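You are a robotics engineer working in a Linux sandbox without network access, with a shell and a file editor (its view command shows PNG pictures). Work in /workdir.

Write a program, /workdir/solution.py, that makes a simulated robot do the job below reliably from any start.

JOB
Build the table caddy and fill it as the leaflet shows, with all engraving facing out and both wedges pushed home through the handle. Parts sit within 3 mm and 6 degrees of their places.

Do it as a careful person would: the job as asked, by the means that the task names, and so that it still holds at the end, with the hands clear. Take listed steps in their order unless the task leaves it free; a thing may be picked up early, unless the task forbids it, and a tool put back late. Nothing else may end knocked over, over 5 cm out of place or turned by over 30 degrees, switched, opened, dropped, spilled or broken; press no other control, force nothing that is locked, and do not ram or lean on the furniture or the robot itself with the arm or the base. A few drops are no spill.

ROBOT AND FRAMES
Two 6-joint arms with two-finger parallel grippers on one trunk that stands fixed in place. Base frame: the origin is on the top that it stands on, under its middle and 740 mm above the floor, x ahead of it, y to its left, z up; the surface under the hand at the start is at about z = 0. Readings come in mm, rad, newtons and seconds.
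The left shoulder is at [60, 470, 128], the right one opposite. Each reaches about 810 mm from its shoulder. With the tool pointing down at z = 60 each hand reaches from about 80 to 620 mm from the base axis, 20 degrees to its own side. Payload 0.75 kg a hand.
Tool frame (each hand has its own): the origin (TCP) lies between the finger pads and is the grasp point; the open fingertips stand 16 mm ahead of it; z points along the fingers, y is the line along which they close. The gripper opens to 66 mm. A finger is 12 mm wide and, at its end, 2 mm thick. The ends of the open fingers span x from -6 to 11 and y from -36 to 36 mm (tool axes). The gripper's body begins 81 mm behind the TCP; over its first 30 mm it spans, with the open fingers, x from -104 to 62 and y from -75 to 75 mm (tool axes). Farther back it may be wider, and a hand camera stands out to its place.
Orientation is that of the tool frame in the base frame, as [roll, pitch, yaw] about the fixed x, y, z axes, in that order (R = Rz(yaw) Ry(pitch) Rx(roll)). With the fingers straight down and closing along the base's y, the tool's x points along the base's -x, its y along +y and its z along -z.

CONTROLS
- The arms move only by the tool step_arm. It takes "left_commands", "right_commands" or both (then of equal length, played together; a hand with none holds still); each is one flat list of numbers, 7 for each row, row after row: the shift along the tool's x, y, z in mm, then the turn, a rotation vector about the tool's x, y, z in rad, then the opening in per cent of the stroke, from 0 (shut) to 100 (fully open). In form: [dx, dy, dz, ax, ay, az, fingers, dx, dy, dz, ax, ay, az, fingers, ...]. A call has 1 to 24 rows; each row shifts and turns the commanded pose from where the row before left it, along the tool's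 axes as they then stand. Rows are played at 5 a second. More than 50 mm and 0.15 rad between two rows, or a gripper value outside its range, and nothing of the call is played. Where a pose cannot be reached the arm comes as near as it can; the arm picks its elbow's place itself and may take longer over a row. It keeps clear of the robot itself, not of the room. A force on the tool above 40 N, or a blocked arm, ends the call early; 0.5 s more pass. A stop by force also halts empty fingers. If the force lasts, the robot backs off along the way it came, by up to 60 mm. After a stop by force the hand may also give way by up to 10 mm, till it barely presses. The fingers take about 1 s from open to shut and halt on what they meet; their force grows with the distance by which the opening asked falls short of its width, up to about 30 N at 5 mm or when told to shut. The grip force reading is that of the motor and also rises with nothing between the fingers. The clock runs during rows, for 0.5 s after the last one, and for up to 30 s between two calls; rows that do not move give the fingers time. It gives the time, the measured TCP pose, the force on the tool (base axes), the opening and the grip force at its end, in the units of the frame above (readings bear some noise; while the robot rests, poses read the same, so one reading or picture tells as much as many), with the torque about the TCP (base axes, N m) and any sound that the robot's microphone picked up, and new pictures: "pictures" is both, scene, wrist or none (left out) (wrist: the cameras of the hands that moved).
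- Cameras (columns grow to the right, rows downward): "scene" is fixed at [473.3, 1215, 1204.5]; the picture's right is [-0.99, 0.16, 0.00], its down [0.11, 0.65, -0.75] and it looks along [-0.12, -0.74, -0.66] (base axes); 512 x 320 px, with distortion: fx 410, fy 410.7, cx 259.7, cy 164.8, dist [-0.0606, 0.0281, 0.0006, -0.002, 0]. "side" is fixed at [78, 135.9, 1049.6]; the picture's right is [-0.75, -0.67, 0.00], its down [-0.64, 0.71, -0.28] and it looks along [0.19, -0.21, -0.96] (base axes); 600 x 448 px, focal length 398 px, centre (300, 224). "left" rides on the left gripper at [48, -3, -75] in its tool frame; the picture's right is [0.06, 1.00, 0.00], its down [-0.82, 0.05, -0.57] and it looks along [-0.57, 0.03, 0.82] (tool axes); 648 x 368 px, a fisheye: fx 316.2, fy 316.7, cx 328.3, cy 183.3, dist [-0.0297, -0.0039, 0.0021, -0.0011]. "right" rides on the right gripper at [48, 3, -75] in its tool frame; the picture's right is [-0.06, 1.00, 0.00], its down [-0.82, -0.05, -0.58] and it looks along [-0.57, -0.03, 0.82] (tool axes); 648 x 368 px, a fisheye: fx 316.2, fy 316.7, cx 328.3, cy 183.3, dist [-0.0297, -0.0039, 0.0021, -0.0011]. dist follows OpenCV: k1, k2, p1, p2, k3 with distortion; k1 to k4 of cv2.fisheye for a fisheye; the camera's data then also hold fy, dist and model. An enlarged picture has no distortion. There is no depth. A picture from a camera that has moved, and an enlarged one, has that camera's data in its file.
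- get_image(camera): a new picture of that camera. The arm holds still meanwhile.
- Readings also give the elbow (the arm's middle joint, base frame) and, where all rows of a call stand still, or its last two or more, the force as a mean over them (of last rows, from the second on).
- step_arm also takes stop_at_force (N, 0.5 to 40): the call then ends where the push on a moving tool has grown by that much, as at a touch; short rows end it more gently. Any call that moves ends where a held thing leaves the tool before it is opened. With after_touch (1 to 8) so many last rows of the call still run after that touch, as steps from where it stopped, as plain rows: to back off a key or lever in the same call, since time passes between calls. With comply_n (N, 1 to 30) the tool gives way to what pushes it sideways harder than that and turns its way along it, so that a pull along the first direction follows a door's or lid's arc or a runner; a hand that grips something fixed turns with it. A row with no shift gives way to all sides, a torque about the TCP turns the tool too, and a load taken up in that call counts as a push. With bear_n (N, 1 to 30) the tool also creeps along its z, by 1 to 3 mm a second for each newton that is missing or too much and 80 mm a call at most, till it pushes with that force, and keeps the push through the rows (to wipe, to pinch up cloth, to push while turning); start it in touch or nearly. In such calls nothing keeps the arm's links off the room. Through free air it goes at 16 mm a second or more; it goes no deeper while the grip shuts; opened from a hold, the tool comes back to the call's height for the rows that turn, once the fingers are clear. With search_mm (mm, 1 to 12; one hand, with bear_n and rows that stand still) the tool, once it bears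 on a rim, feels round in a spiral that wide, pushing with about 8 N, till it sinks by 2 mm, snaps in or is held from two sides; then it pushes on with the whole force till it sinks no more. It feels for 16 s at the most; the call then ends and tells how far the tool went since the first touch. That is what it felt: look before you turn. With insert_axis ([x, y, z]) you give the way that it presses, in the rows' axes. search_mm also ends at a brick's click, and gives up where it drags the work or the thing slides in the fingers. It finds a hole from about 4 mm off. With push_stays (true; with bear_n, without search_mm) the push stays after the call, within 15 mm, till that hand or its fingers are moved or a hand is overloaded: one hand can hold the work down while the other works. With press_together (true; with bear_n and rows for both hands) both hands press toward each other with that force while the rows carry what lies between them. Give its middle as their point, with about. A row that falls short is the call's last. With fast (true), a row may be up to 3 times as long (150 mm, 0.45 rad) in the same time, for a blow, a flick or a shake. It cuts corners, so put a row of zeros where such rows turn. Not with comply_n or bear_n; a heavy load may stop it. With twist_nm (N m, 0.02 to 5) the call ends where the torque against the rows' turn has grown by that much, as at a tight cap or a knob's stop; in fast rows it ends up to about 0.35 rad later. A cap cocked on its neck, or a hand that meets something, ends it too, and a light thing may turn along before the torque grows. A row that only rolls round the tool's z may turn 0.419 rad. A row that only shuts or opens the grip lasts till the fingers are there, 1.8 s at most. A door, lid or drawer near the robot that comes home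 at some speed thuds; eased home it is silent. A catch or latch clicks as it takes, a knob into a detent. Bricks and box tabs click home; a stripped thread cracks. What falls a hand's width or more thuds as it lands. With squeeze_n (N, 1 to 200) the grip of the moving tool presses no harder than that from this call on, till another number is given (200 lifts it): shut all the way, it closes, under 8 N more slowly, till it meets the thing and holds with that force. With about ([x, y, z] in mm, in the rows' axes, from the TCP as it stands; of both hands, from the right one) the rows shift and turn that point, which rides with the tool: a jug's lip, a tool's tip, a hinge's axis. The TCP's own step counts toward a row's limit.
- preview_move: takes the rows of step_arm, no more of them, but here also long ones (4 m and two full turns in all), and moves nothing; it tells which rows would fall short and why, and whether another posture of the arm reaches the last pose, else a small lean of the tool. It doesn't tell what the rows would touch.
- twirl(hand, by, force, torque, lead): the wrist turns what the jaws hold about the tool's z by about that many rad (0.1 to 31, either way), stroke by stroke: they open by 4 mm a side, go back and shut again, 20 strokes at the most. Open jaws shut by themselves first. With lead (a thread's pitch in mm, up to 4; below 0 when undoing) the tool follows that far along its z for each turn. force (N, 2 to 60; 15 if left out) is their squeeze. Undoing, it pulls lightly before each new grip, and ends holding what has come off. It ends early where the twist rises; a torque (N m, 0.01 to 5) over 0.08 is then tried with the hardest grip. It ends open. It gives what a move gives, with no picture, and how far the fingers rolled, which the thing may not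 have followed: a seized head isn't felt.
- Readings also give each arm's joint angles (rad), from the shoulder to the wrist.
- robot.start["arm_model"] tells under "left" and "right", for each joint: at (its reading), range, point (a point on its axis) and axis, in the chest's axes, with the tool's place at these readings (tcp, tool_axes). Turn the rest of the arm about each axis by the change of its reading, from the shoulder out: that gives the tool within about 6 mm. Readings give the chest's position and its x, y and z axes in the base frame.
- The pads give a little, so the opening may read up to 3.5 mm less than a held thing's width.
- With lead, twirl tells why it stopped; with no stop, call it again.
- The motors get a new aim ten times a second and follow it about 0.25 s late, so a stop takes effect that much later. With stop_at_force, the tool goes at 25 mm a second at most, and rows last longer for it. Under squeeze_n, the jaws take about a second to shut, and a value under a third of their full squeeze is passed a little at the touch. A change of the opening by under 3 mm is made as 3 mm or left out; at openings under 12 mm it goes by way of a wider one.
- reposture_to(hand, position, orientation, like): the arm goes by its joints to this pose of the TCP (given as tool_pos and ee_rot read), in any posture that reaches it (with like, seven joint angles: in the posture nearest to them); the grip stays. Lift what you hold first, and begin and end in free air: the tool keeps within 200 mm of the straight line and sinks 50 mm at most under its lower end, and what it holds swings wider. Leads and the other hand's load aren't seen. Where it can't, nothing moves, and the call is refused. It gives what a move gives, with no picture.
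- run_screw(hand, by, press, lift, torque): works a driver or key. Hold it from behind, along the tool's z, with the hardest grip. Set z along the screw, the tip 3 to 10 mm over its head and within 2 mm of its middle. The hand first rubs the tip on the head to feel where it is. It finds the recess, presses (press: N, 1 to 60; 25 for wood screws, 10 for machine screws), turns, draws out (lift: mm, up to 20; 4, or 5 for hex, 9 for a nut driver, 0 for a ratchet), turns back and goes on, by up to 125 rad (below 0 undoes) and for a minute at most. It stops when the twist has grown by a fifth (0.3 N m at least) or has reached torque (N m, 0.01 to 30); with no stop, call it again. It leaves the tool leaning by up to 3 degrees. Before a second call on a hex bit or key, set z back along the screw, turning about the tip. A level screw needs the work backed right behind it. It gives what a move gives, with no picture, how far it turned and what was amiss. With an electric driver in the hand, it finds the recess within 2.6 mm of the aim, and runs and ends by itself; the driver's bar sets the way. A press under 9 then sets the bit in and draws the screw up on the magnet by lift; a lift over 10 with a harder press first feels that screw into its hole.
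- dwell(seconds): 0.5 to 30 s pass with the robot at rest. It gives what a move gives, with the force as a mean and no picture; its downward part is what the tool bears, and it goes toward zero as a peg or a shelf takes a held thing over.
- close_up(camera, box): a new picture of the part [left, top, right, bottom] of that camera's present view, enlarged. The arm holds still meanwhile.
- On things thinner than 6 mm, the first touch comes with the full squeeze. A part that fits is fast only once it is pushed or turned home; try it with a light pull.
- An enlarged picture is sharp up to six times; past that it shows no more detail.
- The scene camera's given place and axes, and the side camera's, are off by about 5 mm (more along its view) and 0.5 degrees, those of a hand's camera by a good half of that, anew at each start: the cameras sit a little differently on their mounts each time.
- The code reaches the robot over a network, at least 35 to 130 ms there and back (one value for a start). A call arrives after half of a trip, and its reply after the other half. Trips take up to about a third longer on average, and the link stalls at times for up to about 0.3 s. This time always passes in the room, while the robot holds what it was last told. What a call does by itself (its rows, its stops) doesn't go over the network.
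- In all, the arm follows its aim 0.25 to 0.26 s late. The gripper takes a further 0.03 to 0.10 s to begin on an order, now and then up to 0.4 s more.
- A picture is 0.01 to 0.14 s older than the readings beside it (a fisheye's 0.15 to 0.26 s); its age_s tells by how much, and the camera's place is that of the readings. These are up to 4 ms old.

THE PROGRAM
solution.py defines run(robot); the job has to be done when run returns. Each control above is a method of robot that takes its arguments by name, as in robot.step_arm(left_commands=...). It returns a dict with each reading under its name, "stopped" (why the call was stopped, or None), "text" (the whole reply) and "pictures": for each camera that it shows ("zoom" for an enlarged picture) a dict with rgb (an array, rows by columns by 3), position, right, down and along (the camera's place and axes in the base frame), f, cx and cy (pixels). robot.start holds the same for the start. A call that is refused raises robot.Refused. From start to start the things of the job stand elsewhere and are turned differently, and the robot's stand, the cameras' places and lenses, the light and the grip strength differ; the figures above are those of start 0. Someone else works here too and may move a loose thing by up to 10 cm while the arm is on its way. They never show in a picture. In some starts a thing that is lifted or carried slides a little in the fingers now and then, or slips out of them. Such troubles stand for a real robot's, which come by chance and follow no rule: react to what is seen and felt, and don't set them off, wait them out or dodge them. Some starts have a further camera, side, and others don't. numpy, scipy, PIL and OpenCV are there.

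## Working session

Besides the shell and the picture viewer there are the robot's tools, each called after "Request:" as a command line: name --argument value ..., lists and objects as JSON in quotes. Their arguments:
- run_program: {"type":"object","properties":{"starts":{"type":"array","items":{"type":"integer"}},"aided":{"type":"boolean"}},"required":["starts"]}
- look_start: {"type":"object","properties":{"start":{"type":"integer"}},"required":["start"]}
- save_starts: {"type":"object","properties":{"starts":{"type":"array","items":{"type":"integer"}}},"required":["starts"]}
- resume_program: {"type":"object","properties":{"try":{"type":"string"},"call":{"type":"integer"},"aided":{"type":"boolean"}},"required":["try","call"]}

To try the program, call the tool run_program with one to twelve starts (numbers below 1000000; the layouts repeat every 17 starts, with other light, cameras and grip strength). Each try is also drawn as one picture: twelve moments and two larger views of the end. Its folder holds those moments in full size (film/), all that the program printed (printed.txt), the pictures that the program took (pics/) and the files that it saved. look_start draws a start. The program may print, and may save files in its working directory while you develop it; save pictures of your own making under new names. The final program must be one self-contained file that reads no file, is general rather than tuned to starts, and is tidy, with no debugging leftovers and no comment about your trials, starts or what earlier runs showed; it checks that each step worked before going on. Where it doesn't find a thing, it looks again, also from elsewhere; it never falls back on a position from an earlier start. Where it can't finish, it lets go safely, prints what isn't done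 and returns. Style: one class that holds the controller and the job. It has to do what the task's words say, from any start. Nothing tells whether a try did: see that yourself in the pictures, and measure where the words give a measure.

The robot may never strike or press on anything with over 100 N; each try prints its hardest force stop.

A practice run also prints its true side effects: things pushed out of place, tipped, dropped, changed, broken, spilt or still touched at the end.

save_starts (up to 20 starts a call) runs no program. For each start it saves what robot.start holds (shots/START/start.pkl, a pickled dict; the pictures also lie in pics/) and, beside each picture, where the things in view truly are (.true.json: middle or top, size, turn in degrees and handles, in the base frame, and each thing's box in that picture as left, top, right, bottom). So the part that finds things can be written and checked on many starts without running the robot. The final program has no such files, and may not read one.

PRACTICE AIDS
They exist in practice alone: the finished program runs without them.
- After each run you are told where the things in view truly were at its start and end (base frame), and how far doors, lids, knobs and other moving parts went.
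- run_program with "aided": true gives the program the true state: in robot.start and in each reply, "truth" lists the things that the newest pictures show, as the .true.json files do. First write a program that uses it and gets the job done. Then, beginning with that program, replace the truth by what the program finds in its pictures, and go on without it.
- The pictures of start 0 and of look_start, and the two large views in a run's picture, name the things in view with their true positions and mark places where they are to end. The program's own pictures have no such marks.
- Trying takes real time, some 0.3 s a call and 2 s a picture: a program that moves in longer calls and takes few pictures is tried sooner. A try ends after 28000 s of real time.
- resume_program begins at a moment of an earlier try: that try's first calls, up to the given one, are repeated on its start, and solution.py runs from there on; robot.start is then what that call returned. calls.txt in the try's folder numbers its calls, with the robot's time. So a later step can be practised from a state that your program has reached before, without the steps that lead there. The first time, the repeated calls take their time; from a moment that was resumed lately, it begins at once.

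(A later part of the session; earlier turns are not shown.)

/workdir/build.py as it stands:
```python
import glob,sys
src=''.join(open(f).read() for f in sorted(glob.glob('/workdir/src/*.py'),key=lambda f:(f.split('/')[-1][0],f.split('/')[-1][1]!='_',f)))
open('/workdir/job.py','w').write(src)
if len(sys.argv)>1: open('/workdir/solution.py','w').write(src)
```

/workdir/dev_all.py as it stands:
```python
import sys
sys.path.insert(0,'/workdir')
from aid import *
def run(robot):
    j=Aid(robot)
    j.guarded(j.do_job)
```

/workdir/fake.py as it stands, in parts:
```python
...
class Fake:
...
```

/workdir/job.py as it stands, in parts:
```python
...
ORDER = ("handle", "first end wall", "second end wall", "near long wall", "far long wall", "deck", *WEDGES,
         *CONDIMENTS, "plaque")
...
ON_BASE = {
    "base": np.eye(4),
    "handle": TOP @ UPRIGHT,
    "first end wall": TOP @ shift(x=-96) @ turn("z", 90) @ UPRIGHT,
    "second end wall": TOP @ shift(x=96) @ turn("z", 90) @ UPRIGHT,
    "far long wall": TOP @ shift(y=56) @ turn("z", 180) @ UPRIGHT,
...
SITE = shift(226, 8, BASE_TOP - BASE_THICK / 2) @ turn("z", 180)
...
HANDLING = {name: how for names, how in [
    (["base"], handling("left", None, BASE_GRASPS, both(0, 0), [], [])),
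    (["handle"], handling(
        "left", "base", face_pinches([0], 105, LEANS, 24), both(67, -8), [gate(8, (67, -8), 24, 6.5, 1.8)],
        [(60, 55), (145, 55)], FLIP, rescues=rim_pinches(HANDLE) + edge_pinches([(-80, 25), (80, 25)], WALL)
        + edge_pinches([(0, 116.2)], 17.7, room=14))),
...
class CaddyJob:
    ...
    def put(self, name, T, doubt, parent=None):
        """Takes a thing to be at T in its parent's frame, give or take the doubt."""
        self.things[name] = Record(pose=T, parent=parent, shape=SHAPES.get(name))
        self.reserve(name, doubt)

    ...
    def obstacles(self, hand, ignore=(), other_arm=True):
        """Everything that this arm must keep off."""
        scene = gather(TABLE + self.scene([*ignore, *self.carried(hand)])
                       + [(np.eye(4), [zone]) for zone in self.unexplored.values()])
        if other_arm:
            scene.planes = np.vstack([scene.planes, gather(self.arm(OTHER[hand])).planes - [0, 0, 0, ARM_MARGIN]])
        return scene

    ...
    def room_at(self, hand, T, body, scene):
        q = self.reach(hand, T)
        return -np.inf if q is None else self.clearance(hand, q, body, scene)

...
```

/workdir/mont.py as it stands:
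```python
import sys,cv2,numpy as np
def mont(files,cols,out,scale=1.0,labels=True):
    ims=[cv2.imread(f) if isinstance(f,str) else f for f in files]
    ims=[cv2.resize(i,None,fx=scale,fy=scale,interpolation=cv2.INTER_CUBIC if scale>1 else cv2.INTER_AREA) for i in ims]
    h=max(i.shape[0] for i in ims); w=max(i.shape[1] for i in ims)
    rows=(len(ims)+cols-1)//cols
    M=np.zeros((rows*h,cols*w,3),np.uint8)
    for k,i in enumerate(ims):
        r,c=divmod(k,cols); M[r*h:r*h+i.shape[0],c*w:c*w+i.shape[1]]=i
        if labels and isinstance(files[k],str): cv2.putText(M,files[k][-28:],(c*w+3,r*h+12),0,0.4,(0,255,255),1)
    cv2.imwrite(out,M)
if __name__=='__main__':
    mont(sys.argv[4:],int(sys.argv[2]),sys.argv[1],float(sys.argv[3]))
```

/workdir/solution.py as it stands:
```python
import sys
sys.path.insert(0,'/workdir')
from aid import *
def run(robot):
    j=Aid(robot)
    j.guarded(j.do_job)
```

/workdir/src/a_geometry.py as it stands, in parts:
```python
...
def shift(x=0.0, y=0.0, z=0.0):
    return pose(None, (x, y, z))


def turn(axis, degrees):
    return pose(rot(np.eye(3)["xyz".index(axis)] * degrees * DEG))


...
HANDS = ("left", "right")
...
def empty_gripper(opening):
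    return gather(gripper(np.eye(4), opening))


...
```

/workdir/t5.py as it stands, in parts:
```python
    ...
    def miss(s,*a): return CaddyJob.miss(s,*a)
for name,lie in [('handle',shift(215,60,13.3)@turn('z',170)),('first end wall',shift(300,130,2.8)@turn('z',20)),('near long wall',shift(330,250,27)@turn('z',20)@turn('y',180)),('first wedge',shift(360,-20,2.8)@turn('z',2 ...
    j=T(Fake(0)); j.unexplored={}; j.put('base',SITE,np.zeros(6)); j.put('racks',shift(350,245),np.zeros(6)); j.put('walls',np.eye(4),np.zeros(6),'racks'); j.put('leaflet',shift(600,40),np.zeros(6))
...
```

```bash
cd /workdir && cat src/b_shapes.py | head -115; grep -n "def gripper" -A32 src/a_geometry.py; cat > t6.py <<'E'
import os; os.makedirs('/tmp/w',exist_ok=True); os.chdir('/tmp/w')
from aid import *
from fake import Fake
class T(Aid):
    def mark(s,t): pass
name='first wedge'
j=T(Fake(0)); j.unexplored={}; j.put('base',SITE,np.zeros(6)); j.put('racks',shift(350,245),np.zeros(6)); j.put('walls',np.eye(4),np.zeros(6),'racks'); j.put('leaflet',shift(600,40),np.zeros(6))
for n in ORDER[:ORDER.index(name)]: j.put(n,ON_BASE[n],np.zeros(6),'base')
j.logf=sys.stdout
lie=shift(360,-20,2.8)@turn('z',20); j.put(name,lie,np.zeros(6))
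for hand in HANDS:
  sc=j.obstacles(hand,[name],False)
  for g in HANDLING[name].rescues:
    if g.press:
        A=lie@g.pose
        if A[2,2]<0: print(hand,g.width,g.cost.round(1),A[:3,2],[round(j.room_at(hand,W,empty_gripper(o),sc),1) for o,W in ((g.opening,A),(g.opening,shift(z=38)@A),(66,A@shift(z=-33)))])
E
python3 t6.py
```

```text
# ---------------------------------------------------------------- the things

THICK = 5.6
BASE_THICK, BASE_TOP = 10.2, 10.5
WALL = 50.0


def arc(x, y, radius, start, end, count=7):
    angles = np.linspace(start, end, count) * DEG
    return list(zip(x + radius * np.cos(angles), y + radius * np.sin(angles)))


def slot(x, y, width, height):
    return [(x + sx * width / 2, y + sy * height / 2) for sx, sy in ((-1, -1), (1, -1), (1, 1), (-1, 1))]


def hole(x, y, diameter):
    return arc(x, y, diameter / 2, 0, 350, 36)


def tab(x, width, y, length):
    side = np.sign(length) * width / 2
    return [(x + side, y), (x + side, y + length), (x - side, y + length), (x - side, y)]


def mirrored(half):
    return half + [(-x, y) for x, y in half[::-1]]


def plate(outline, holes=(), boxes=None, sharp=(-999, 999), thick=THICK):
    """A flat part in its x-y plane. Its edges are bevelled, and so left out, beyond `sharp` in y."""
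    loops = [np.array(outline, float)] + [np.array(h, float)[::-1] for h in holes]
    low, high = loops[0].min(0), loops[0].max(0)
    mask = np.zeros(((high - low + 16) * 2).astype(int)[::-1], np.uint8)
    cv2.fillPoly(mask, [np.round((loop - low + 8) * 32).astype(np.int32) for loop in loops], 1, shift=4)
    depth = (cv2.distanceTransform(mask, cv2.DIST_L2, 3) - cv2.distanceTransform(1 - mask, cv2.DIST_L2, 3)) / 2
    points, normals = [], []
    for loop in loops:
        for a, b in zip(loop, np.roll(loop, -1, 0)):
            length = np.linalg.norm(b - a)
            count = max(1, int(length / 2.5)) if length > 1.2 else 0
            for p in a + (np.arange(count)[:, None] + 0.5) / max(count, 1) * (b - a):
                if sharp[0] < p[1] < sharp[1]:
                    points.append((*p, 0))
                    normals.append(((b - a)[1] / length, (a - b)[0] / length, 0))
    boxes = boxes or [(low[0], high[0], low[1], high[1])]
    shape = Record(flat=True, profile=None, points=np.array(points), normals=np.array(normals), depth=depth, low=low,
                   high=high, thick=thick, middle=np.r_[(low + high) / 2, 0],
                   solids=[block(*b, -thick / 2, thick / 2, step=6.0) for b in boxes])
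    grid = lattice(*np.linspace(low - 7, high + 7, 10).T, [0])
    shape.covered, shape.beside = (grid[side * inside(shape, grid[:, :2]) > 2.5] for side in (1, -1))
    return shape


def inside(shape, xy):
    """How deep points lie inside a plate's outline."""
    index = np.clip(np.round((xy - shape.low + 8) * 2).astype(int), 0, np.array(shape.depth.shape[::-1]) - 1)
    return shape.depth[index[..., 1], index[..., 0]]


def plate_cuts(shape, eye, points, margin):
    """Which sight lines meet a plate before their point, and which meet it behind."""
    rays = points - eye
    limits = np.array([np.r_[shape.low - 2, -shape.thick / 2], np.r_[shape.high + 2, shape.thick / 2]])
    cuts = (limits[:, None] - eye) / np.where(np.abs(rays) < 1e-9, 1e-9, rays)
    enter, leave = np.maximum(cuts.min(0).max(1), 0), cuts.max(0).min(1)
    where = np.linspace(enter, leave, 6)
    met = (enter < leave) & (inside(shape, eye[:2] + where[..., None] * rays[:, :2]) > -margin)
    return (met & (where < 0.998)).any(0), (met & (where >= 0.998)).any(0)


FACE_ON_RIM, FACE_ON_GROUND, RIM_ON_GROUND, BODY, CAP = range(5)


def plate_edges(shape, eye):
    """The edges that the eye sees: points, tangents, outward directions and kinds."""
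    P, N = shape.points, shape.normals
    tangents = np.cross((0, 0, 1), N)
    up = np.array([0, 0, np.copysign(1, eye[2])])
    face, back = P + up * shape.thick / 2, P - up * shape.thick / 2
    rim = ((eye - P) * N).sum(1) > 0
    if abs(eye[2]) < 0.1 * np.linalg.norm(eye - shape.middle):
        probe = P[:, None, :2] + unit(eye - P)[:, None, :2] * np.arange(3, 150, 6)[:, None]
        rim &= (inside(shape, probe) < 0).all(1) & ((unit(eye - P) * N).sum(1) > 0.3)
        outward = np.repeat([up, -up], rim.sum(), 0)
        return (np.vstack([face[rim], back[rim]]), np.vstack([tangents[rim]] * 2), outward,
                np.full(len(outward), RIM_ON_GROUND))
    share = (face[:, 2] - eye[2]) / (back[:, 2] - eye[2])
    clear = rim & (inside(shape, eye[:2] + share[:, None] * (back - eye)[:, :2]) < -0.8)
    return (np.vstack([face, back[clear]]), np.vstack([tangents, tangents[clear]]), np.vstack([N, N[clear]]),
            np.r_[np.where(clear, FACE_ON_RIM, FACE_ON_GROUND), np.full(clear.sum(), RIM_ON_GROUND)])


BOARD = [p for k, (x, y) in enumerate(((101, 61), (-101, 61), (-101, -61), (101, -61)))
         for p in arc(x, y, 5, 90 * k, 90 * k + 90)]
BASE = plate(BOARD, [slot(x, y, 24.5, 5.85) for x in (-55, 55) for y in (-56, 0, 56)]
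             + [slot(x, y, 5.85, 18.5) for x in (-96, 96) for y in (-35, 35)], thick=BASE_THICK)
DECK = plate(BOARD, [slot(x, y, 6.1, 14.6) for x in (-96, 96) for y in (-35, 35)]
             + [slot(0, 0, 100.7, 6.25), slot(0, -47, 56.5, 6.7), hole(0, 37, 29)]
             + [hole(x, y, d) for x in (-66, 66) for y, d in ((-28, 36.3), (28.5, 44.3))])
HANDLE = plate(mirrored(tab(55, 24, 0, -8) + [(92.45, 0), (92.45, WALL), (49.9, WALL)] + arc(35.9, 109, 14, 0, 90)
                        + [(35.9, 125)]),
               [arc(24.5, 95.8, 11.5, -90, 90, 9) + arc(-24.5, 95.8, 11.5, 90, 270, 9)]
               + [slot(x, 61.6, 6.1, 13.6) for x in (-24, 24)],
               [(-92.45, 92.45, -8, WALL), (-50, 50, WALL, 125)], (-5.5, 122.5))
LONG_WALL = plate(mirrored(tab(55, 24, 0, -8) + [(92.45, 0), (92.45, WALL)]), sharp=(-5.5, 999))
END_WALL = plate(mirrored(tab(35, 18, 0, -8) + [(58.9, 0), (58.9, WALL)] + tab(35, 14, WALL, 6)),
                 sharp=(-5.5, 53.5))
PLAQUE = plate(mirrored([(27.5, 0)] + arc(22.5, 107, 5, 0, 90)), sharp=(2.5, 999))
WEDGE = plate([(-16, 0), (20, 0), (20, 11.5), (0, 13), (0, 32), (-16, 32)], boxes=[(-16, 0, 0, 32), (0, 20, 0, 13)])


233:def gripper(tool, opening):
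234-    """The (pose, solids) pairs of a gripper, the fingers first."""
235-    return [(tool @ np.diag([1.0, side, 1, 1]) @ shift(y=opening / 2), [FINGER]) for side in (1, -1)] + [(tool, PALM)]
236-
237-
238-@functools.lru_cache
239-def empty_gripper(opening):
240-    return gather(gripper(np.eye(4), opening))
241-
242-
243-def links(hand, q):
244-    frames = arm_frames(hand, q)
245-    return [(frames[1], UPPER_ARM), (frames[2], LOWER_ARM)]
246-
247-Traceback (most recent call last):
  File "/workdir/t6.py", line 16, in <module>
    if A[2,2]<0: print(hand,g.width,g.cost.round(1),A[:3,2],[round(j.room_at(hand,W,empty_gripper(o),sc),1) for o,W in ((g.opening,A),(g.opening,shift(z=38)@A),(66,A@shift(z=-33)))])
                                    ^^^^^^^^^^^^
AttributeError: 'float' object has no attribute 'round'
```

```bash
cd /workdir && sed -i 's/g.cost.round(1)/round(g.cost,1)/' t6.py && python3 t6.py; grep -n "^FINGER\|^PALM" -A4 src/a_geometry.py
```

```text
left 12 0.2 [ 0.  0. -1.] [np.float32(-5.0), np.float32(8.6), np.float32(2.9)]
left 12 0.2 [-0. -0. -1.] [np.float32(-2.2), np.float32(9.2), np.float32(2.9)]
left 12 2.2 [-0.32 -0.12 -0.94] [np.float32(3.0), -inf, -inf]
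left 12 2.2 [ 0.32  0.12 -0.94] [np.float32(-10.4), np.float32(1.3), np.float32(-8.0)]
left 12 2.2 [ 0.32  0.12 -0.94] [np.float32(-10.4), np.float32(1.2), np.float32(-8.0)]
left 12 2.2 [-0.32 -0.12 -0.94] [np.float32(3.0), -inf, -inf]
left 16 0.1 [-0.  0. -1.] [np.float32(-10.6), np.float32(-5.8), np.float32(-2.0)]
left 16 0.1 [ 0. -0. -1.] [np.float32(-10.8), np.float32(-5.8), np.float32(-2.0)]
left 16 2.1 [ 0.12 -0.32 -0.94] [np.float32(-11.6), np.float32(-7.0), np.float32(-9.1)]
left 16 2.1 [-0.12  0.32 -0.94] [-inf, -inf, -inf]
left 16 2.1 [-0.12  0.32 -0.94] [-inf, -inf, -inf]
left 16 2.1 [ 0.12 -0.32 -0.94] [np.float32(-11.6), np.float32(-7.0), np.float32(-9.1)]
right 12 0.2 [ 0.  0. -1.] [np.float32(-5.0), np.float32(8.6), np.float32(2.9)]
right 12 0.2 [-0. -0. -1.] [np.float32(-2.2), np.float32(9.2), np.float32(2.9)]
right 12 2.2 [-0.32 -0.12 -0.94] [-inf, -inf, -inf]
right 12 2.2 [ 0.32  0.12 -0.94] [np.float32(-10.4), np.float32(1.3), np.float32(-8.0)]
right 12 2.2 [ 0.32  0.12 -0.94] [np.float32(-10.4), np.float32(1.2), np.float32(-8.0)]
right 12 2.2 [-0.32 -0.12 -0.94] [-inf, -inf, -inf]
right 16 0.1 [-0.  0. -1.] [np.float32(-10.6), np.float32(-5.8), np.float32(-2.0)]
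right 16 0.1 [ 0. -0. -1.] [np.float32(-10.8), np.float32(-5.8), np.float32(-2.0)]
right 16 2.1 [ 0.12 -0.32 -0.94] [-inf, -inf, -inf]
right 16 2.1 [-0.12  0.32 -0.94] [np.float32(-10.6), np.float32(-5.7), np.float32(-5.2)]
right 16 2.1 [-0.12  0.32 -0.94] [np.float32(-10.6), np.float32(-5.7), np.float32(-5.3)]
right 16 2.1 [ 0.12 -0.32 -0.94] [np.float32(-11.6), -inf, -inf]
187:FINGER = solid([*corners(-3.5, 8.5, 0, 2, TIP, TIP), *corners(-26, 32, 5, 29, -40, -58)], 4.0)
188:PALM = [block(-22, 27, -75, 75, -96, -76), block(-20, 25, -48, 48, -76, -56),
189-        block(-108, -55, -27, 27, -137, -86), block(42, 64, -13, 13, -98, -76),
190-        block(-60, 27, -35, 35, -205, -96, step=20)]
191-UPPER_ARM = [block(-35, 80, -45, 45, 60, 335, step=40)]
192-LOWER_ARM = [block(-32, 32, -38, 38, -30, FOREARM + 25, step=25)]
```

```bash
cd /workdir && python3 build.py && cp dev_all.py solution.py && cat sm.py lg.py && du -sh runs && df -h /workdir | tail -1
```

```text
# sm.py RUNNO : one line per part: attempts (E/e = entered or not, S/s = sank or not), time, errors
import sys,re,glob
for f in sorted(glob.glob(f'/workdir/runs/{sys.argv[1]}*/log.txt'),key=lambda f:int(re.findall(r'start(\d+)',f)[0])):
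    out=[]; cur=None; last=''
    for l in open(f):
        m=re.match(r'\[(\d+)\] (ENTER|SINK) (.*?) [\d.]+ (?:-?[\d.]+ )?(True|False)',l)
        if m:
            if m[3]!=cur: cur=m[3]; out.append(' '+''.join(w[:3].capitalize() for w in cur.split()[:2])+':')
            c=m[2][0]; out.append(c if m[4]=='True' else c.lower())
        if re.match(r'\w*Error',l) or re.search(r'\] (STOP|NOTE)',l): out.append(' <'+l.strip()[:150]+'>')
        if l[0]=='[': last=l.split(']')[0][1:]
    print(f.split('/')[-2],last+'s',''.join(out))
# lg.py RUN [pattern] : condensed log
import sys,re
pat=sys.argv[2] if len(sys.argv)>2 else 'ENTER|SINK|STOP|Error|vs place|File'
import glob
for f in sorted(glob.glob(f'/workdir/runs/{sys.argv[1]}*/log.txt')):
    print('==',f.split('/')[-2])
    for l in open(f):
        if re.search(pat,l): print(re.sub(r' +',' ',l.rstrip())[:230])
12G	runs
/dev/vda        252G   14G   68G  17% /
```

Request:
run_program --starts '[34,36,38,39,40,43]' --aided true

```text
start 34: the program ran to its end; ended at 1832 s after 991 calls; force stops 0; side effects: none; picture: runs/041_start34/film.png
truly, at the start (base frame, mm): caddy base middle [244.0, -34.0, 5.0], turned 148.0 degrees; caddy end wall middle [240.0, 245.0, 40.0], turned -90.0 degrees; engraved caddy wall middle [350.0, 245.0, 37.0], turned -90.0 degrees; caddy end wall middle [295.0, 245.0, 40.0], turned -90.0 degrees; engraved caddy wall middle [405.0, 245.0, 37.0], turned -90.0 degrees; caddy handle middle [460.0, 245.0, 75.0], turned -90.0 degrees; ketchup bottle middle [156.0, -211.0, 73.0], turned -103.0 degrees; mustard bottle middle [430.0, -214.0, 73.0], turned -83.0 degrees; salt shaker middle [242.0, -450.0, 44.0], turned 36.0 degrees; pepper shaker middle [558.0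, -278.0, 44.0], turned 161.0 degrees; toothpick dispenser middle [518.0, -362.0, 44.0], turned -139.0 degrees; caddy deck middle [315.0, -290.0, 23.0], turned -90.0 degrees; caddy wedge middle [445.0, -37.0, 24.0], turned -90.0 degrees; caddy wedge middle [445.0, -102.0, 24.0], turned -90.0 degrees; menu plaque middle [445.0, 50.0, 64.0], turned -90.0 degrees; caddy leaflet middle [600.0, 28.0, 133.0], turned -91.0 degrees
truly, at the end (base frame, mm): caddy base middle [222.0, 4.0, 5.0], turned -175.0 degrees; caddy end wall middle [318.0, 13.0, 34.0], turned -85.0 degrees; engraved caddy wall middle [227.0, -52.0, 31.0], turned 5.0 degrees; caddy end wall middle [127.0, -5.0, 34.0], turned -85.0 degrees; engraved caddy wall middle [217.0, 60.0, 31.0], turned -175.0 degrees; caddy handle middle [222.0, 4.0, 69.0], turned 5.0 degrees; ketchup bottle middle [292.0, -19.0, 84.0], turned -55.0 degrees; mustard bottle middle [160.0, -32.0, 84.0], turned -62.0 degrees; salt shaker middle [286.0, 37.0, 55.0], turned 85.0 degrees; pepper shaker middle [155.0, 25.0, 55.0], turned -48.0 degrees; toothpick dispenser middle [227.0, -32.0, 54.0], turned -54.0 degrees; caddy deck middle [222.0, 4.0, 63.0], turned -174.0 degrees; caddy wedge middle [198.0, 3.0, 82.0], turned -85.0 degrees; caddy wedge middle [246.0, 7.0, 82.0], turned -85.0 degrees; menu plaque middle [217.0, 51.0, 67.0], turned -174.0 degrees

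start 36: the program ran to its end; ended at 1897 s after 1000 calls; force stops 0; side effects: none; picture: runs/041_start36/film.png
truly, at the start (base frame, mm): caddy base middle [246.0, -108.0, 5.0], turned 177.0 degrees; caddy end wall middle [240.0, 245.0, 40.0], turned -90.0 degrees; engraved caddy wall middle [350.0, 245.0, 37.0], turned -90.0 degrees; caddy end wall middle [295.0, 245.0, 40.0], turned -90.0 degrees; engraved caddy wall middle [405.0, 245.0, 37.0], turned -90.0 degrees; caddy handle middle [460.0, 245.0, 75.0], turned -90.0 degrees; ketchup bottle middle [427.0, -200.0, 73.0], turned 3.0 degrees; mustard bottle middle [447.0, -294.0, 73.0], turned -135.0 degrees; salt shaker middle [198.0, -488.0, 44.0], turned 79.0 degrees; pepper shaker middle [519.0, -356.0, 44.0], turned -3.0 degrees; toothpick dispenser middle [553.0, -485.0, 44.0], turned -138.0 degrees; caddy deck middle [261.0, -254.0, 22.0], turned -103.0 degrees; caddy wedge middle [445.0, -37.0, 24.0], turned -90.0 degrees; caddy wedge middle [445.0, -102.0, 24.0], turned -90.0 degrees; menu plaque middle [445.0, 50.0, 64.0], turned -90.0 degrees; caddy leaflet middle [609.0, 30.0, 133.0], turned -89.0 degrees
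truly, at the end (base frame, mm): caddy base middle [225.0, 20.0, 5.0], turned -180.0 degrees; caddy end wall middle [321.0, 20.0, 34.0], turned -90.0 degrees; engraved caddy wall middle [225.0, -36.0, 31.0], turned 0.0 degrees; caddy end wall middle [129.0, 20.0, 34.0], turned -90.0 degrees; engraved caddy wall middle [225.0, 76.0, 31.0], turned -180.0 degrees; caddy handle middle [225.0, 20.0, 69.0], turned 0.0 degrees; ketchup bottle middle [292.0, -7.0, 84.0], turned 96.0 degrees; mustard bottle middle [160.0, -7.0, 84.0], turned -108.0 degrees; salt shaker middle [291.0, 47.0, 55.0], turned 127.0 degrees; pepper shaker middle [161.0, 48.0, 55.0], turned 129.0 degrees; toothpick dispenser middle [227.0, -17.0, 54.0], turned -39.0 degrees; caddy deck middle [225.0, 20.0, 63.0], turned -180.0 degrees; caddy wedge middle [201.0, 21.0, 82.0], turned -90.0 degrees; caddy wedge middle [249.0, 21.0, 82.0], turned -90.0 degrees; menu plaque middle [224.0, 68.0, 67.0], turned -180.0 degrees

start 38: the program ran to its end; ended at 2158 s after 1149 calls; force stops 0; side effects: none; picture: runs/041_start38/film.png
truly, at the start (base frame, mm): caddy base middle [196.0, 42.0, 5.0], turned -44.0 degrees; caddy end wall middle [240.0, 245.0, 40.0], turned -90.0 degrees; engraved caddy wall middle [350.0, 245.0, 37.0], turned -90.0 degrees; caddy end wall middle [295.0, 245.0, 40.0], turned -90.0 degrees; engraved caddy wall middle [405.0, 245.0, 37.0], turned -90.0 degrees; caddy handle middle [460.0, 245.0, 75.0], turned -90.0 degrees; ketchup bottle middle [431.0, -167.0, 73.0], turned 90.0 degrees; mustard bottle middle [441.0, -569.0, 73.0], turned -69.0 degrees; salt shaker middle [469.0, -442.0, 44.0], turned 102.0 degrees; pepper shaker middle [592.0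, -287.0, 44.0], turned 18.0 degrees; toothpick dispenser middle [239.0, -550.0, 44.0], turned -49.0 degrees; caddy deck middle [315.0, -290.0, 23.0], turned -90.0 degrees; caddy wedge middle [445.0, -37.0, 24.0], turned -90.0 degrees; caddy wedge middle [445.0, -102.0, 24.0], turned -90.0 degrees; menu plaque middle [445.0, 50.0, 64.0], turned -90.0 degrees; caddy leaflet middle [601.0, 2.0, 133.0], turned -94.0 degrees
truly, at the end (base frame, mm): caddy base middle [216.0, -2.0, 5.0], turned -4.0 degrees; caddy end wall middle [312.0, -10.0, 34.0], turned -95.0 degrees; engraved caddy wall middle [211.0, -58.0, 31.0], turned -4.0 degrees; caddy end wall middle [120.0, 5.0, 34.0], turned -94.0 degrees; engraved caddy wall middle [220.0, 54.0, 31.0], turned 176.0 degrees; caddy handle middle [216.0, -2.0, 69.0], turned -4.0 degrees; ketchup bottle middle [280.0, -36.0, 84.0], turned 176.0 degrees; mustard bottle middle [147.0, -25.0, 84.0], turned 99.0 degrees; salt shaker middle [284.0, 19.0, 55.0], turned 143.0 degrees; pepper shaker middle [151.0, 32.0, 55.0], turned -111.0 degrees; toothpick dispenser middle [213.0, -39.0, 54.0], turned 68.0 degrees; caddy deck middle [216.0, -3.0, 63.0], turned 176.0 degrees; caddy wedge middle [192.0, 1.0, 82.0], turned -94.0 degrees; caddy wedge middle [240.0, -2.0, 82.0], turned -94.0 degrees; menu plaque middle [219.0, 45.0, 67.0], turned 175.0 degrees

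start 39: the program ran to its end; ended at 2360 s after 1244 calls; force stops 0; side effects: none; picture: runs/041_start39/film.png
truly, at the start (base frame, mm): caddy base middle [150.0, -31.0, 5.0], turned 93.0 degrees; caddy end wall middle [240.0, 245.0, 40.0], turned -90.0 degrees; engraved caddy wall middle [350.0, 245.0, 37.0], turned -90.0 degrees; caddy end wall middle [295.0, 245.0, 40.0], turned -90.0 degrees; engraved caddy wall middle [405.0, 245.0, 37.0], turned -90.0 degrees; caddy handle middle [460.0, 245.0, 75.0], turned -90.0 degrees; ketchup bottle middle [585.0, -405.0, 73.0], turned 20.0 degrees; mustard bottle middle [277.0, 60.0, 73.0], turned 72.0 degrees; salt shaker middle [546.0, -254.0, 44.0], turned 37.0 degrees; pepper shaker middle [423.0, -435.0, 44.0], turned -69.0 degrees; toothpick dispenser middle [276.0, -485.0, 44.0], turned 117.0 degrees; caddy deck middle [315.0, -290.0, 23.0], turned -90.0 degrees; caddy wedge middle [445.0, -37.0, 24.0], turned -90.0 degrees; caddy wedge middle [445.0, -102.0, 24.0], turned -90.0 degrees; menu plaque middle [445.0, 50.0, 64.0], turned -90.0 degrees; caddy leaflet middle [608.0, 6.0, 133.0], turned -92.0 degrees
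truly, at the end (base frame, mm): caddy base middle [219.0, 9.0, 5.0], turned 178.0 degrees; caddy end wall middle [315.0, 5.0, 34.0], turned -92.0 degrees; engraved caddy wall middle [218.0, -47.0, 31.0], turned -2.0 degrees; caddy end wall middle [123.0, 12.0, 34.0], turned -92.0 degrees; engraved caddy wall middle [222.0, 65.0, 31.0], turned 178.0 degrees; caddy handle middle [219.0, 9.0, 69.0], turned -2.0 degrees; ketchup bottle middle [284.0, -21.0, 84.0], turned 138.0 degrees; mustard bottle middle [153.0, -17.0, 84.0], turned 51.0 degrees; salt shaker middle [286.0, 33.0, 55.0], turned -135.0 degrees; pepper shaker middle [155.0, 38.0, 55.0], turned 56.0 degrees; toothpick dispenser middle [217.0, -27.0, 54.0], turned -148.0 degrees; caddy deck middle [219.0, 9.0, 63.0], turned 178.0 degrees; caddy wedge middle [195.0, 10.0, 82.0], turned -92.0 degrees; caddy wedge middle [243.0, 10.0, 82.0], turned -91.0 degrees; menu plaque middle [220.0, 56.0, 67.0], turned 178.0 degrees

start 40: the program ran to its end; ended at 1764 s after 917 calls; force stops 0; side effects: none; picture: runs/041_start40/film.png
truly, at the start (base frame, mm): caddy base middle [195.0, -42.0, 5.0], turned -95.0 degrees; caddy end wall middle [240.0, 245.0, 40.0], turned -90.0 degrees; engraved caddy wall middle [350.0, 245.0, 37.0], turned -90.0 degrees; caddy end wall middle [295.0, 245.0, 40.0], turned -90.0 degrees; engraved caddy wall middle [405.0, 245.0, 37.0], turned -90.0 degrees; caddy handle middle [460.0, 245.0, 75.0], turned -90.0 degrees; ketchup bottle middle [337.0, 15.0, 73.0], turned 16.0 degrees; mustard bottle middle [365.0, 97.0, 73.0], turned 63.0 degrees; salt shaker middle [209.0, -469.0, 44.0], turned 28.0 degrees; pepper shaker middle [491.0, -248.0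, 44.0], turned 155.0 degrees; toothpick dispenser middle [350.0, -578.0, 44.0], turned -80.0 degrees; caddy deck middle [315.0, -290.0, 23.0], turned -90.0 degrees; caddy wedge middle [445.0, -37.0, 24.0], turned -90.0 degrees; caddy wedge middle [445.0, -102.0, 24.0], turned -90.0 degrees; menu plaque middle [445.0, 50.0, 64.0], turned -90.0 degrees; caddy leaflet middle [607.0, 18.0, 133.0], turned -92.0 degrees
truly, at the end (base frame, mm): caddy base middle [224.0, 17.0, 5.0], turned -178.0 degrees; caddy end wall middle [320.0, 20.0, 34.0], turned -88.0 degrees; engraved caddy wall middle [226.0, -39.0, 31.0], turned 2.0 degrees; caddy end wall middle [128.0, 14.0, 34.0], turned -88.0 degrees; engraved caddy wall middle [222.0, 73.0, 31.0], turned -178.0 degrees; caddy handle middle [224.0, 17.0, 69.0], turned 2.0 degrees; ketchup bottle middle [442.0, -503.0, 73.0], turned 92.0 degrees; mustard bottle middle [482.0, -385.0, 73.0], turned 17.0 degrees; salt shaker middle [289.0, 46.0, 55.0], turned 73.0 degrees; pepper shaker middle [158.0, 44.0, 55.0], turned -54.0 degrees; toothpick dispenser middle [350.0, -578.0, 44.0], turned -80.0 degrees; caddy deck middle [224.0, 17.0, 63.0], turned -178.0 degrees; caddy wedge middle [200.0, 18.0, 82.0], turned -88.0 degrees; caddy wedge middle [248.0, 19.0, 82.0], turned -88.0 degrees; menu plaque middle [405.0, 265.0, 64.0], turned -90.0 degrees
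Stopped, since the toothpicks isn't where it was. Not in place: toothpicks, ketchup, mustard, plaque.

start 43: the program ran to its end; ended at 2249 s after 1248 calls; force stops 0; side effects: none; picture: runs/041_start43/film.png
truly, at the start (base frame, mm): caddy base middle [219.0, 0.0, 5.0], turned 127.0 degrees; caddy end wall middle [190.0, 245.0, 40.0], turned -90.0 degrees; engraved caddy wall middle [300.0, 245.0, 37.0], turned -90.0 degrees; caddy end wall middle [245.0, 245.0, 40.0], turned -90.0 degrees; engraved caddy wall middle [355.0, 245.0, 37.0], turned -90.0 degrees; caddy handle middle [410.0, 245.0, 75.0], turned -90.0 degrees; ketchup bottle middle [449.0, -313.0, 73.0], turned -120.0 degrees; mustard bottle middle [383.0, -190.0, 73.0], turned 77.0 degrees; salt shaker middle [274.0, -550.0, 44.0], turned 51.0 degrees; pepper shaker middle [288.0, -484.0, 44.0], turned -64.0 degrees; toothpick dispenser middle [365.0, -439.0, 44.0], turned -130.0 degrees; caddy deck middle [265.0, -290.0, 23.0], turned -90.0 degrees; caddy wedge middle [395.0, -37.0, 24.0], turned -90.0 degrees; caddy wedge middle [395.0, -102.0, 24.0], turned -90.0 degrees; menu plaque middle [395.0, 50.0, 64.0], turned -90.0 degrees; caddy leaflet middle [544.0, -15.0, 133.0], turned -93.0 degrees
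truly, at the end (base frame, mm): caddy base middle [220.0, 12.0, 5.0], turned -175.0 degrees; caddy end wall middle [316.0, 20.0, 34.0], turned -85.0 degrees; engraved caddy wall middle [225.0, -43.0, 31.0], turned 5.0 degrees; caddy end wall middle [125.0, 4.0, 34.0], turned -85.0 degrees; engraved caddy wall middle [215.0, 68.0, 31.0], turned -175.0 degrees; caddy handle middle [220.0, 12.0, 69.0], turned 5.0 degrees; ketchup bottle middle [289.0, -12.0, 84.0], turned -12.0 degrees; mustard bottle middle [158.0, -23.0, 84.0], turned 93.0 degrees; salt shaker middle [285.0, 47.0, 55.0], turned -140.0 degrees; pepper shaker middle [153.0, 34.0, 55.0], turned 82.0 degrees; toothpick dispenser middle [225.0, -25.0, 54.0], turned -50.0 degrees; caddy deck middle [220.0, 12.0, 63.0], turned -175.0 degrees; caddy wedge middle [196.0, 12.0, 82.0], turned -85.0 degrees; caddy wedge middle [244.0, 15.0, 82.0], turned -85.0 degrees; menu plaque middle [216.0, 59.0, 67.0], turned -175.0 degrees
```

```bash
cd /workdir && python3 sm.py 041; grep -n "toothpicks" runs/041_start40/log.txt | cut -c1-200 | head -60
```

```text
041_start34 1832s  Han:ES FirEnd:ES SecEnd:ES NeaLon:ESSES FarLon:ESSES Dec:ESS Pla:ESS SecWed:eESS FirWed:ESS Sal:ESS Pep:ESS Too:ESS Ket:ESS Mus:ESS Pla:ESS
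041_start36 1898s  Han:ES FirEnd:ES SecEnd:ES NeaLon:ESSES FarLon:ESSES Dec:ESS Pla:ESS SecWed:ESS FirWed:ESS Sal:ESS Pep:ESS Too:ESS Ket:ESS Mus:ESS Pla:ESS
041_start38 2158s  Han:ES FirEnd:ES SecEnd:ES NeaLon:ESSES FarLon:ESSES Dec:ESS Pla:ESS SecWed:eeESS FirWed:eeeESS Sal:ESS Pep:ESS Too:ESS Ket:ESS Mus:ESS Pla:ESS
041_start39 2360s  <[157] NOTE aside mustard> Mus:ESS Han:ES FirEnd:ES SecEnd:ES NeaLon:ESSES <[676] STOP stopped in row 6 (left hand): the held thing left the tool; the commanded pose is now the measured one ["left joints allow a turn about the> <[676] NOTE the left arm was stopped: stopped in row 6 (left hand): the held thing left the tool; the commanded pose is now the measured one | step fet> FarLon:ESSES Dec:ESS Pla:ESS SecWed:ESS FirWed:ESS <[1264] NOTE aside salt> <[1271] NOTE no room to take the salt | step> <[1275] NOTE no room to take the salt | step> <[1280] NOTE no room to take the salt | step> <[1285] NOTE no room to take the salt | step> <[1290] NOTE no room to take the salt | step> <[1295] NOTE no room to take the salt | step> <[1295] NOTE no room to take the salt | step put_aside put_aside persist> <[1306] NOTE aside salt> <[1313] NOTE no room to take the salt | step> <[1318] NOTE no room to take the salt | step> <[1324] NOTE no room to take the salt | step> <[1330] NOTE no room to take the salt | step> <[1335] NOTE no room to take the salt | step> <[1341] NOTE no room to take the salt | step> <[1341] NOTE no room to take the salt | step put_aside put_aside persist> <[1352] NOTE aside salt> <[1360] NOTE no room to take the salt | step> <[1365] NOTE no room to take the salt | step> <[1370] NOTE no room to take the salt | step> <[1375] NOTE no room to take the salt | step> <[1380] NOTE no room to take the salt | step> <[1385] NOTE no room to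 take the salt | step> <[1385] NOTE no room to take the salt | step put_aside put_aside persist> <[1397] NOTE aside salt> <[1404] NOTE no room to take the salt | step> <[1409] NOTE no room to take the salt | step> Sal:ESS <[1499] NOTE no free way for the right arm | step set_in travel>ESSEsESS Pep:eESS Too:ESS Ket:ESS Mus:ESS Pla:ESS
041_start40 1764s  <[185] NOTE aside ketchup> Ket:ESS <[244] NOTE aside mustard> Mus:ESS <[300] NOTE the base isn't where it was | slide_base slide_base close_on look> Han:ES FirEnd:ES SecEnd:ES NeaLon:ESSES FarLon:ESSES Dec:ESS Pla:ESS SecWed:ESS FirWed:ESS Sal:ESS Pep:eeESS <[1632] NOTE the toothpicks isn't where it was | step fetch pick pick seize seize close_on look> <[1657] NOTE the toothpicks isn't where it was | step fetch pick pick seize seize close_on look> <[1683] NOTE the toothpicks isn't where it was | step fetch pick pick seize seize close_on look> <[1709] NOTE the toothpicks isn't where it was | step fetch pick pick seize seize close_on look> <[1735] NOTE the toothpicks isn't where it was | step fetch pick pick seize seize close_on look> <[1761] NOTE the toothpicks isn't where it was | step fetch pick pick seize seize close_on look>
041_start43 2249s  Han:ES FirEnd:eeeeeeES SecEnd:ES NeaLon:ESSES FarLon:ESSES Dec:ESS Pla:ESS SecWed:ESS FirWed:eeeeESS Sal:EsESS Pep:ESS Too:ESS Ket:ESS Mus:ESS Pla:ESS
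96:[145] SEARCH toothpicks 0.66 [ 345. -574.   43.] -29 up 11 1.9s
98:[155] fit 27 right rough {'toothpicks': (0.92, 126)} 0.21s
99:[155] fit 27 right rough {'toothpicks': (0.92, 126)} 0.08s
100:[155] fit 27 right rough {'toothpicks': (0.91, 126)} 0.09s
101:[155] CONFIRM toothpicks True [ 348.1 -572.8   43.2] 151.4 tilt 0.0
973:[1614] fit 288 right rough {'toothpicks': (0.9, 126)} 0.17s
974:[1614] CHECK toothpicks 0 True [ 348.7 -574.    43.3] n [-0.  0.  1.]
978:[1623] GRASP right toothpicks 4.5 w 25.2 at [-1.  4. 67.] q [ -9.  -1. 122. -18.  63. -72.] [ 69.  17.  95.   4.  52. 164.] z [-0.09 -0.26 -0.96] [ 0.04  0.27 -0.96] 0.5s
979:[1623] GRASP right toothpicks 4.5 w 25.2 at [-1.  4. 67.] q [ -9.  -1. 122. -18.  63. -72.] [ 69.  17.  95.   4.  52. 164.] z [-0.09 -0.26 -0.96] [ 0.04  0.27 -0.96] 0.6s
980:[1632] fit 290 right rough {'toothpicks': (0.28, 64)} 0.15s
981:[1632] fit 290 right rough {'toothpicks': (0.26, 64)} 0.05s
983:[1632] NOTE the toothpicks isn't where it was | step fetch pick pick seize seize close_on look
986:[1640] fit 291 right rough {'toothpicks': (0.93, 126)} 0.18s
987:[1640] CHECK toothpicks 0 True [ 348.7 -573.8   43.3] n [-0.  0.  1.]
991:[1649] GRASP right toothpicks 4.5 w 25.2 at [-1.  4. 67.] q [ -9.  -1. 122. -18.  63. -72.] [ 69.  17.  95.   4.  52. 164.] z [-0.09 -0.26 -0.96] [ 0.04  0.27 -0.96] 0.5s
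992:[1649] GRASP right toothpicks 4.5 w 25.2 at [-1.  4. 67.] q [ -9.  -1. 122. -18.  63. -72.] [ 69.  17.  95.   4.  52. 164.] z [-0.09 -0.26 -0.96] [ 0.04  0.27 -0.96] 0.5s
993:[1657] fit 293 right rough {'toothpicks': (0.26, 64)} 0.14s
994:[1657] fit 293 right rough {'toothpicks': (0.26, 64)} 0.05s
996:[1657] NOTE the toothpicks isn't where it was | step fetch pick pick seize seize close_on look
999:[1665] fit 294 right rough {'toothpicks': (0.92, 126)} 0.18s
1000:[1665] CHECK toothpicks 0 True [ 348.8 -574.1   43.3] n [-0.  0.  1.]
1004:[1675] GRASP right toothpicks 4.5 w 25.2 at [-1.  4. 67.] q [ -9.  -1. 122. -18.  63. -72.] [ 69.  17.  95.   4.  52. 164.] z [-0.09 -0.26 -0.96] [ 0.04  0.28 -0.96] 0.6s
1005:[1675] GRASP right toothpicks 4.5 w 25.2 at [-1.  4. 67.] q [ -9.  -1. 122. -18.  63. -72.] [ 69.  17.  95.   4.  52. 164.] z [-0.09 -0.26 -0.96] [ 0.04  0.28 -0.96] 0.6s
1006:[1683] fit 296 right rough {'toothpicks': (0.28, 64)} 0.14s
1007:[1683] fit 296 right rough {'toothpicks': (0.23, 64)} 0.05s
1009:[1683] NOTE the toothpicks isn't where it was | step fetch pick pick seize seize close_on look
1012:[1691] fit 297 right rough {'toothpicks': (0.92, 126)} 0.17s
1013:[1691] CHECK toothpicks 0 True [ 348.6 -573.7   43.3] n [-0.  0.  1.]
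1017:[1700] GRASP right toothpicks 4.5 w 25.2 at [-1.  4. 67.] q [ -9.  -1. 122. -18.  63. -72.] [ 69.  17.  95.   4.  52. 164.] z [-0.09 -0.26 -0.96] [ 0.04  0.28 -0.96] 0.6s
1018:[1700] GRASP right toothpicks 4.5 w 25.2 at [-1.  4. 67.] q [ -9.  -1. 122. -18.  63. -72.] [ 69.  17.  95.   4.  52. 164.] z [-0.09 -0.26 -0.96] [ 0.04  0.28 -0.96] 0.6s
1019:[1709] fit 299 right rough {'toothpicks': (0.28, 64)} 0.14s
1020:[1709] fit 299 right rough {'toothpicks': (0.29, 64)} 0.05s
1022:[1709] NOTE the toothpicks isn't where it was | step fetch pick pick seize seize close_on look
1025:[1717] fit 300 right rough {'toothpicks': (0.93, 126)} 0.19s
1026:[1717] CHECK toothpicks 0 True [ 348.6 -573.8   43.3] n [-0.  0.  1.]
1030:[1726] GRASP right toothpicks 4.5 w 25.2 at [-1.  4. 67.] q [ -9.  -1. 122. -18.  63. -72.] [ 69.  17.  95.   4.  52. 164.] z [-0.09 -0.26 -0.96] [ 0.04  0.28 -0.96] 0.6s
1031:[1726] GRASP right toothpicks 4.5 w 25.2 at [-1.  4. 67.] q [ -9.  -1. 122. -18.  63. -72.] [ 69.  17.  95.   4.  52. 164.] z [-0.09 -0.26 -0.96] [ 0.04  0.28 -0.96] 0.6s
1032:[1735] fit 302 right rough {'toothpicks': (0.26, 64)} 0.11s
1033:[1735] fit 302 right rough {'toothpicks': (0.28, 64)} 0.04s
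1035:[1735] NOTE the toothpicks isn't where it was | step fetch pick pick seize seize close_on look
1038:[1743] fit 303 right rough {'toothpicks': (0.92, 126)} 0.18s
1039:[1743] CHECK toothpicks 0 True [ 348.7 -573.7   43.3] n [-0.  0.  1.]
1043:[1752] GRASP right toothpicks 4.5 w 25.2 at [-1.  4. 67.] q [ -9.  -1. 122. -18.  63. -72.] [ 69.  17.  95.   4.  52. 164.] z [-0.09 -0.26 -0.96] [ 0.04  0.28 -0.96] 0.6s
1044:[1752] GRASP right toothpicks 4.5 w 25.2 at [-1.  4. 67.] q [ -9.  -1. 122. -18.  63. -72.] [ 69.  17.  95.   4.  52. 164.] z [-0.09 -0.26 -0.96] [ 0.04  0.28 -0.96] 0.6s
1045:[1761] fit 305 right rough {'toothpicks': (0.26, 64)} 0.15s
1046:[1761] fit 305 right rough {'toothpicks': (0.28, 64)} 0.06s
1048:[1761] NOTE the toothpicks isn't where it was | step fetch pick pick seize seize close_on look
```

View /workdir/runs/041_start34/film.png

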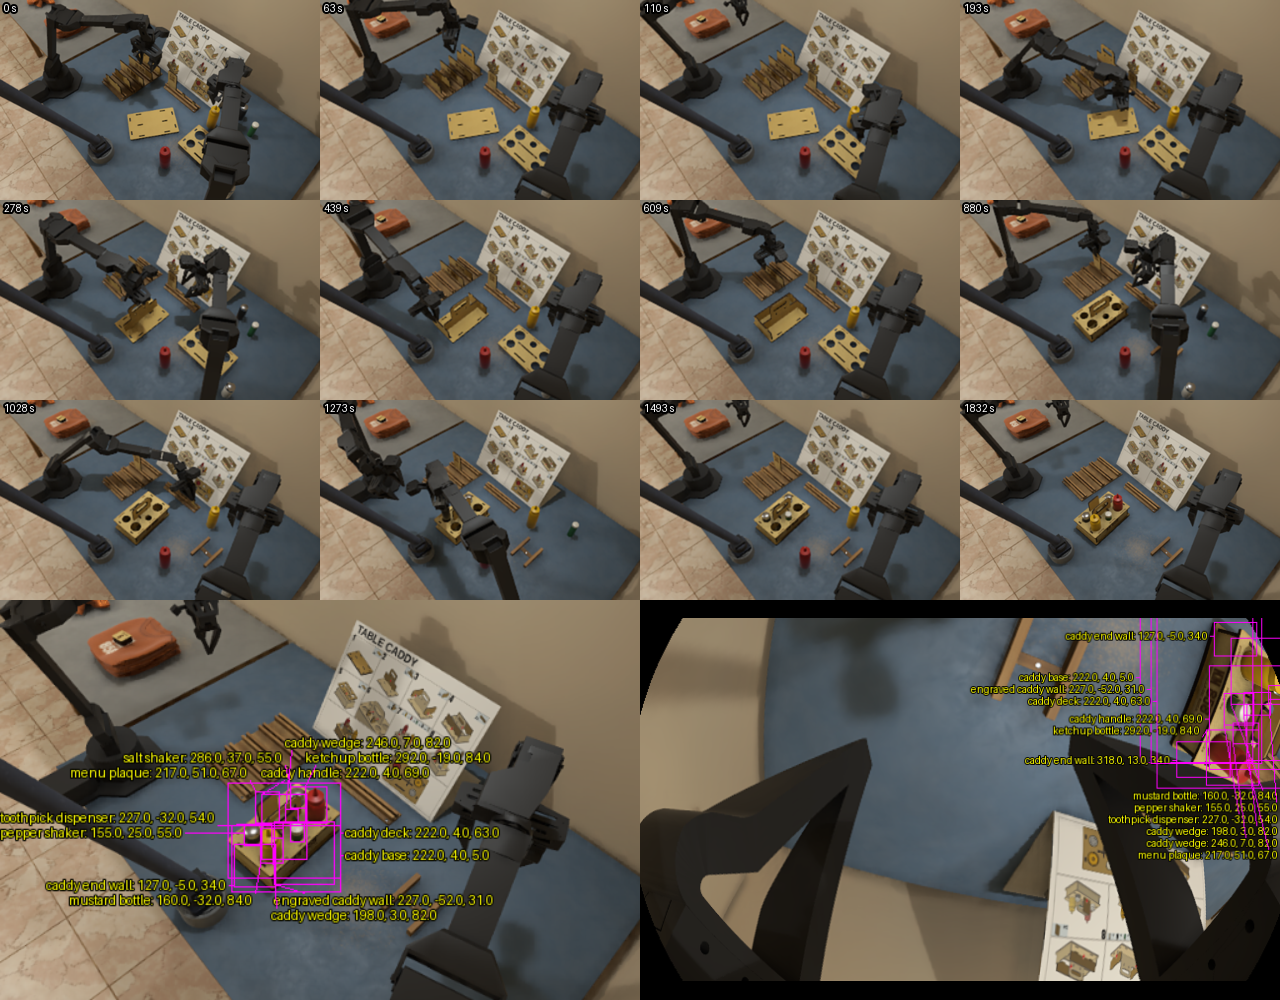

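```bash
cd /workdir && cat pv.py; grep -n "base isn't where" -B8 runs/041_start40/log.txt | cut -c1-200 | head -20; python3 pv.py 3 1.0 041_40:290,j290,j288
```

```text
# pv.py cols scale RUN:n RUN:jn ... -> v/a.png   (RUN as 038_2)
import sys,pickle,cv2
from mont import mont
ims=[]
for a in sys.argv[3:]:
    r,ns=a.split(':'); r,s=r.split('_'); r=f'runs/{r}_start{s}/views'
    for n in ns.split(','):
        if n[0]=='j': ims.append(cv2.imread(f'{r}/{int(n[1:]):03d}.jpg')); continue
        d,pic,h=pickle.load(open(f'{r}/{int(n):03d}.pkl','rb')); im=pic['rgb'][...,::-1].copy(); cv2.putText(im,f's{s} {n} {h}',(3,14),0,0.5,(0,255,255),1); ims.append(im)
mont(ims,int(sys.argv[1]),'v/a.png',float(sys.argv[2]))
169-[286] SINK mustard 0 True [ 1.  -2.3  0.5] F [0.2, -0.1, 4.9] base [193. -42. -94.]
170-[291] realign right 0.1 False
171-[294] watch right [12, 42, 285, 0] True got 13 44 280
172-[294] fit 40 right rough {'mustard': (0.91, 152)} 0.21s
173-[294] CHECK mustard 0 True [ 480.7 -382.3   73. ] n [-0.  0.  1.]
174-[300] fit 41 left rough {'base': (0.01, 389)} 0.21s
175-[300] fit 41 left rough {'base': (0.12, 400)} 0.09s
176-[300] fit 41 left rough {} 0.00s
177:[300] NOTE the base isn't where it was | slide_base slide_base close_on look
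```

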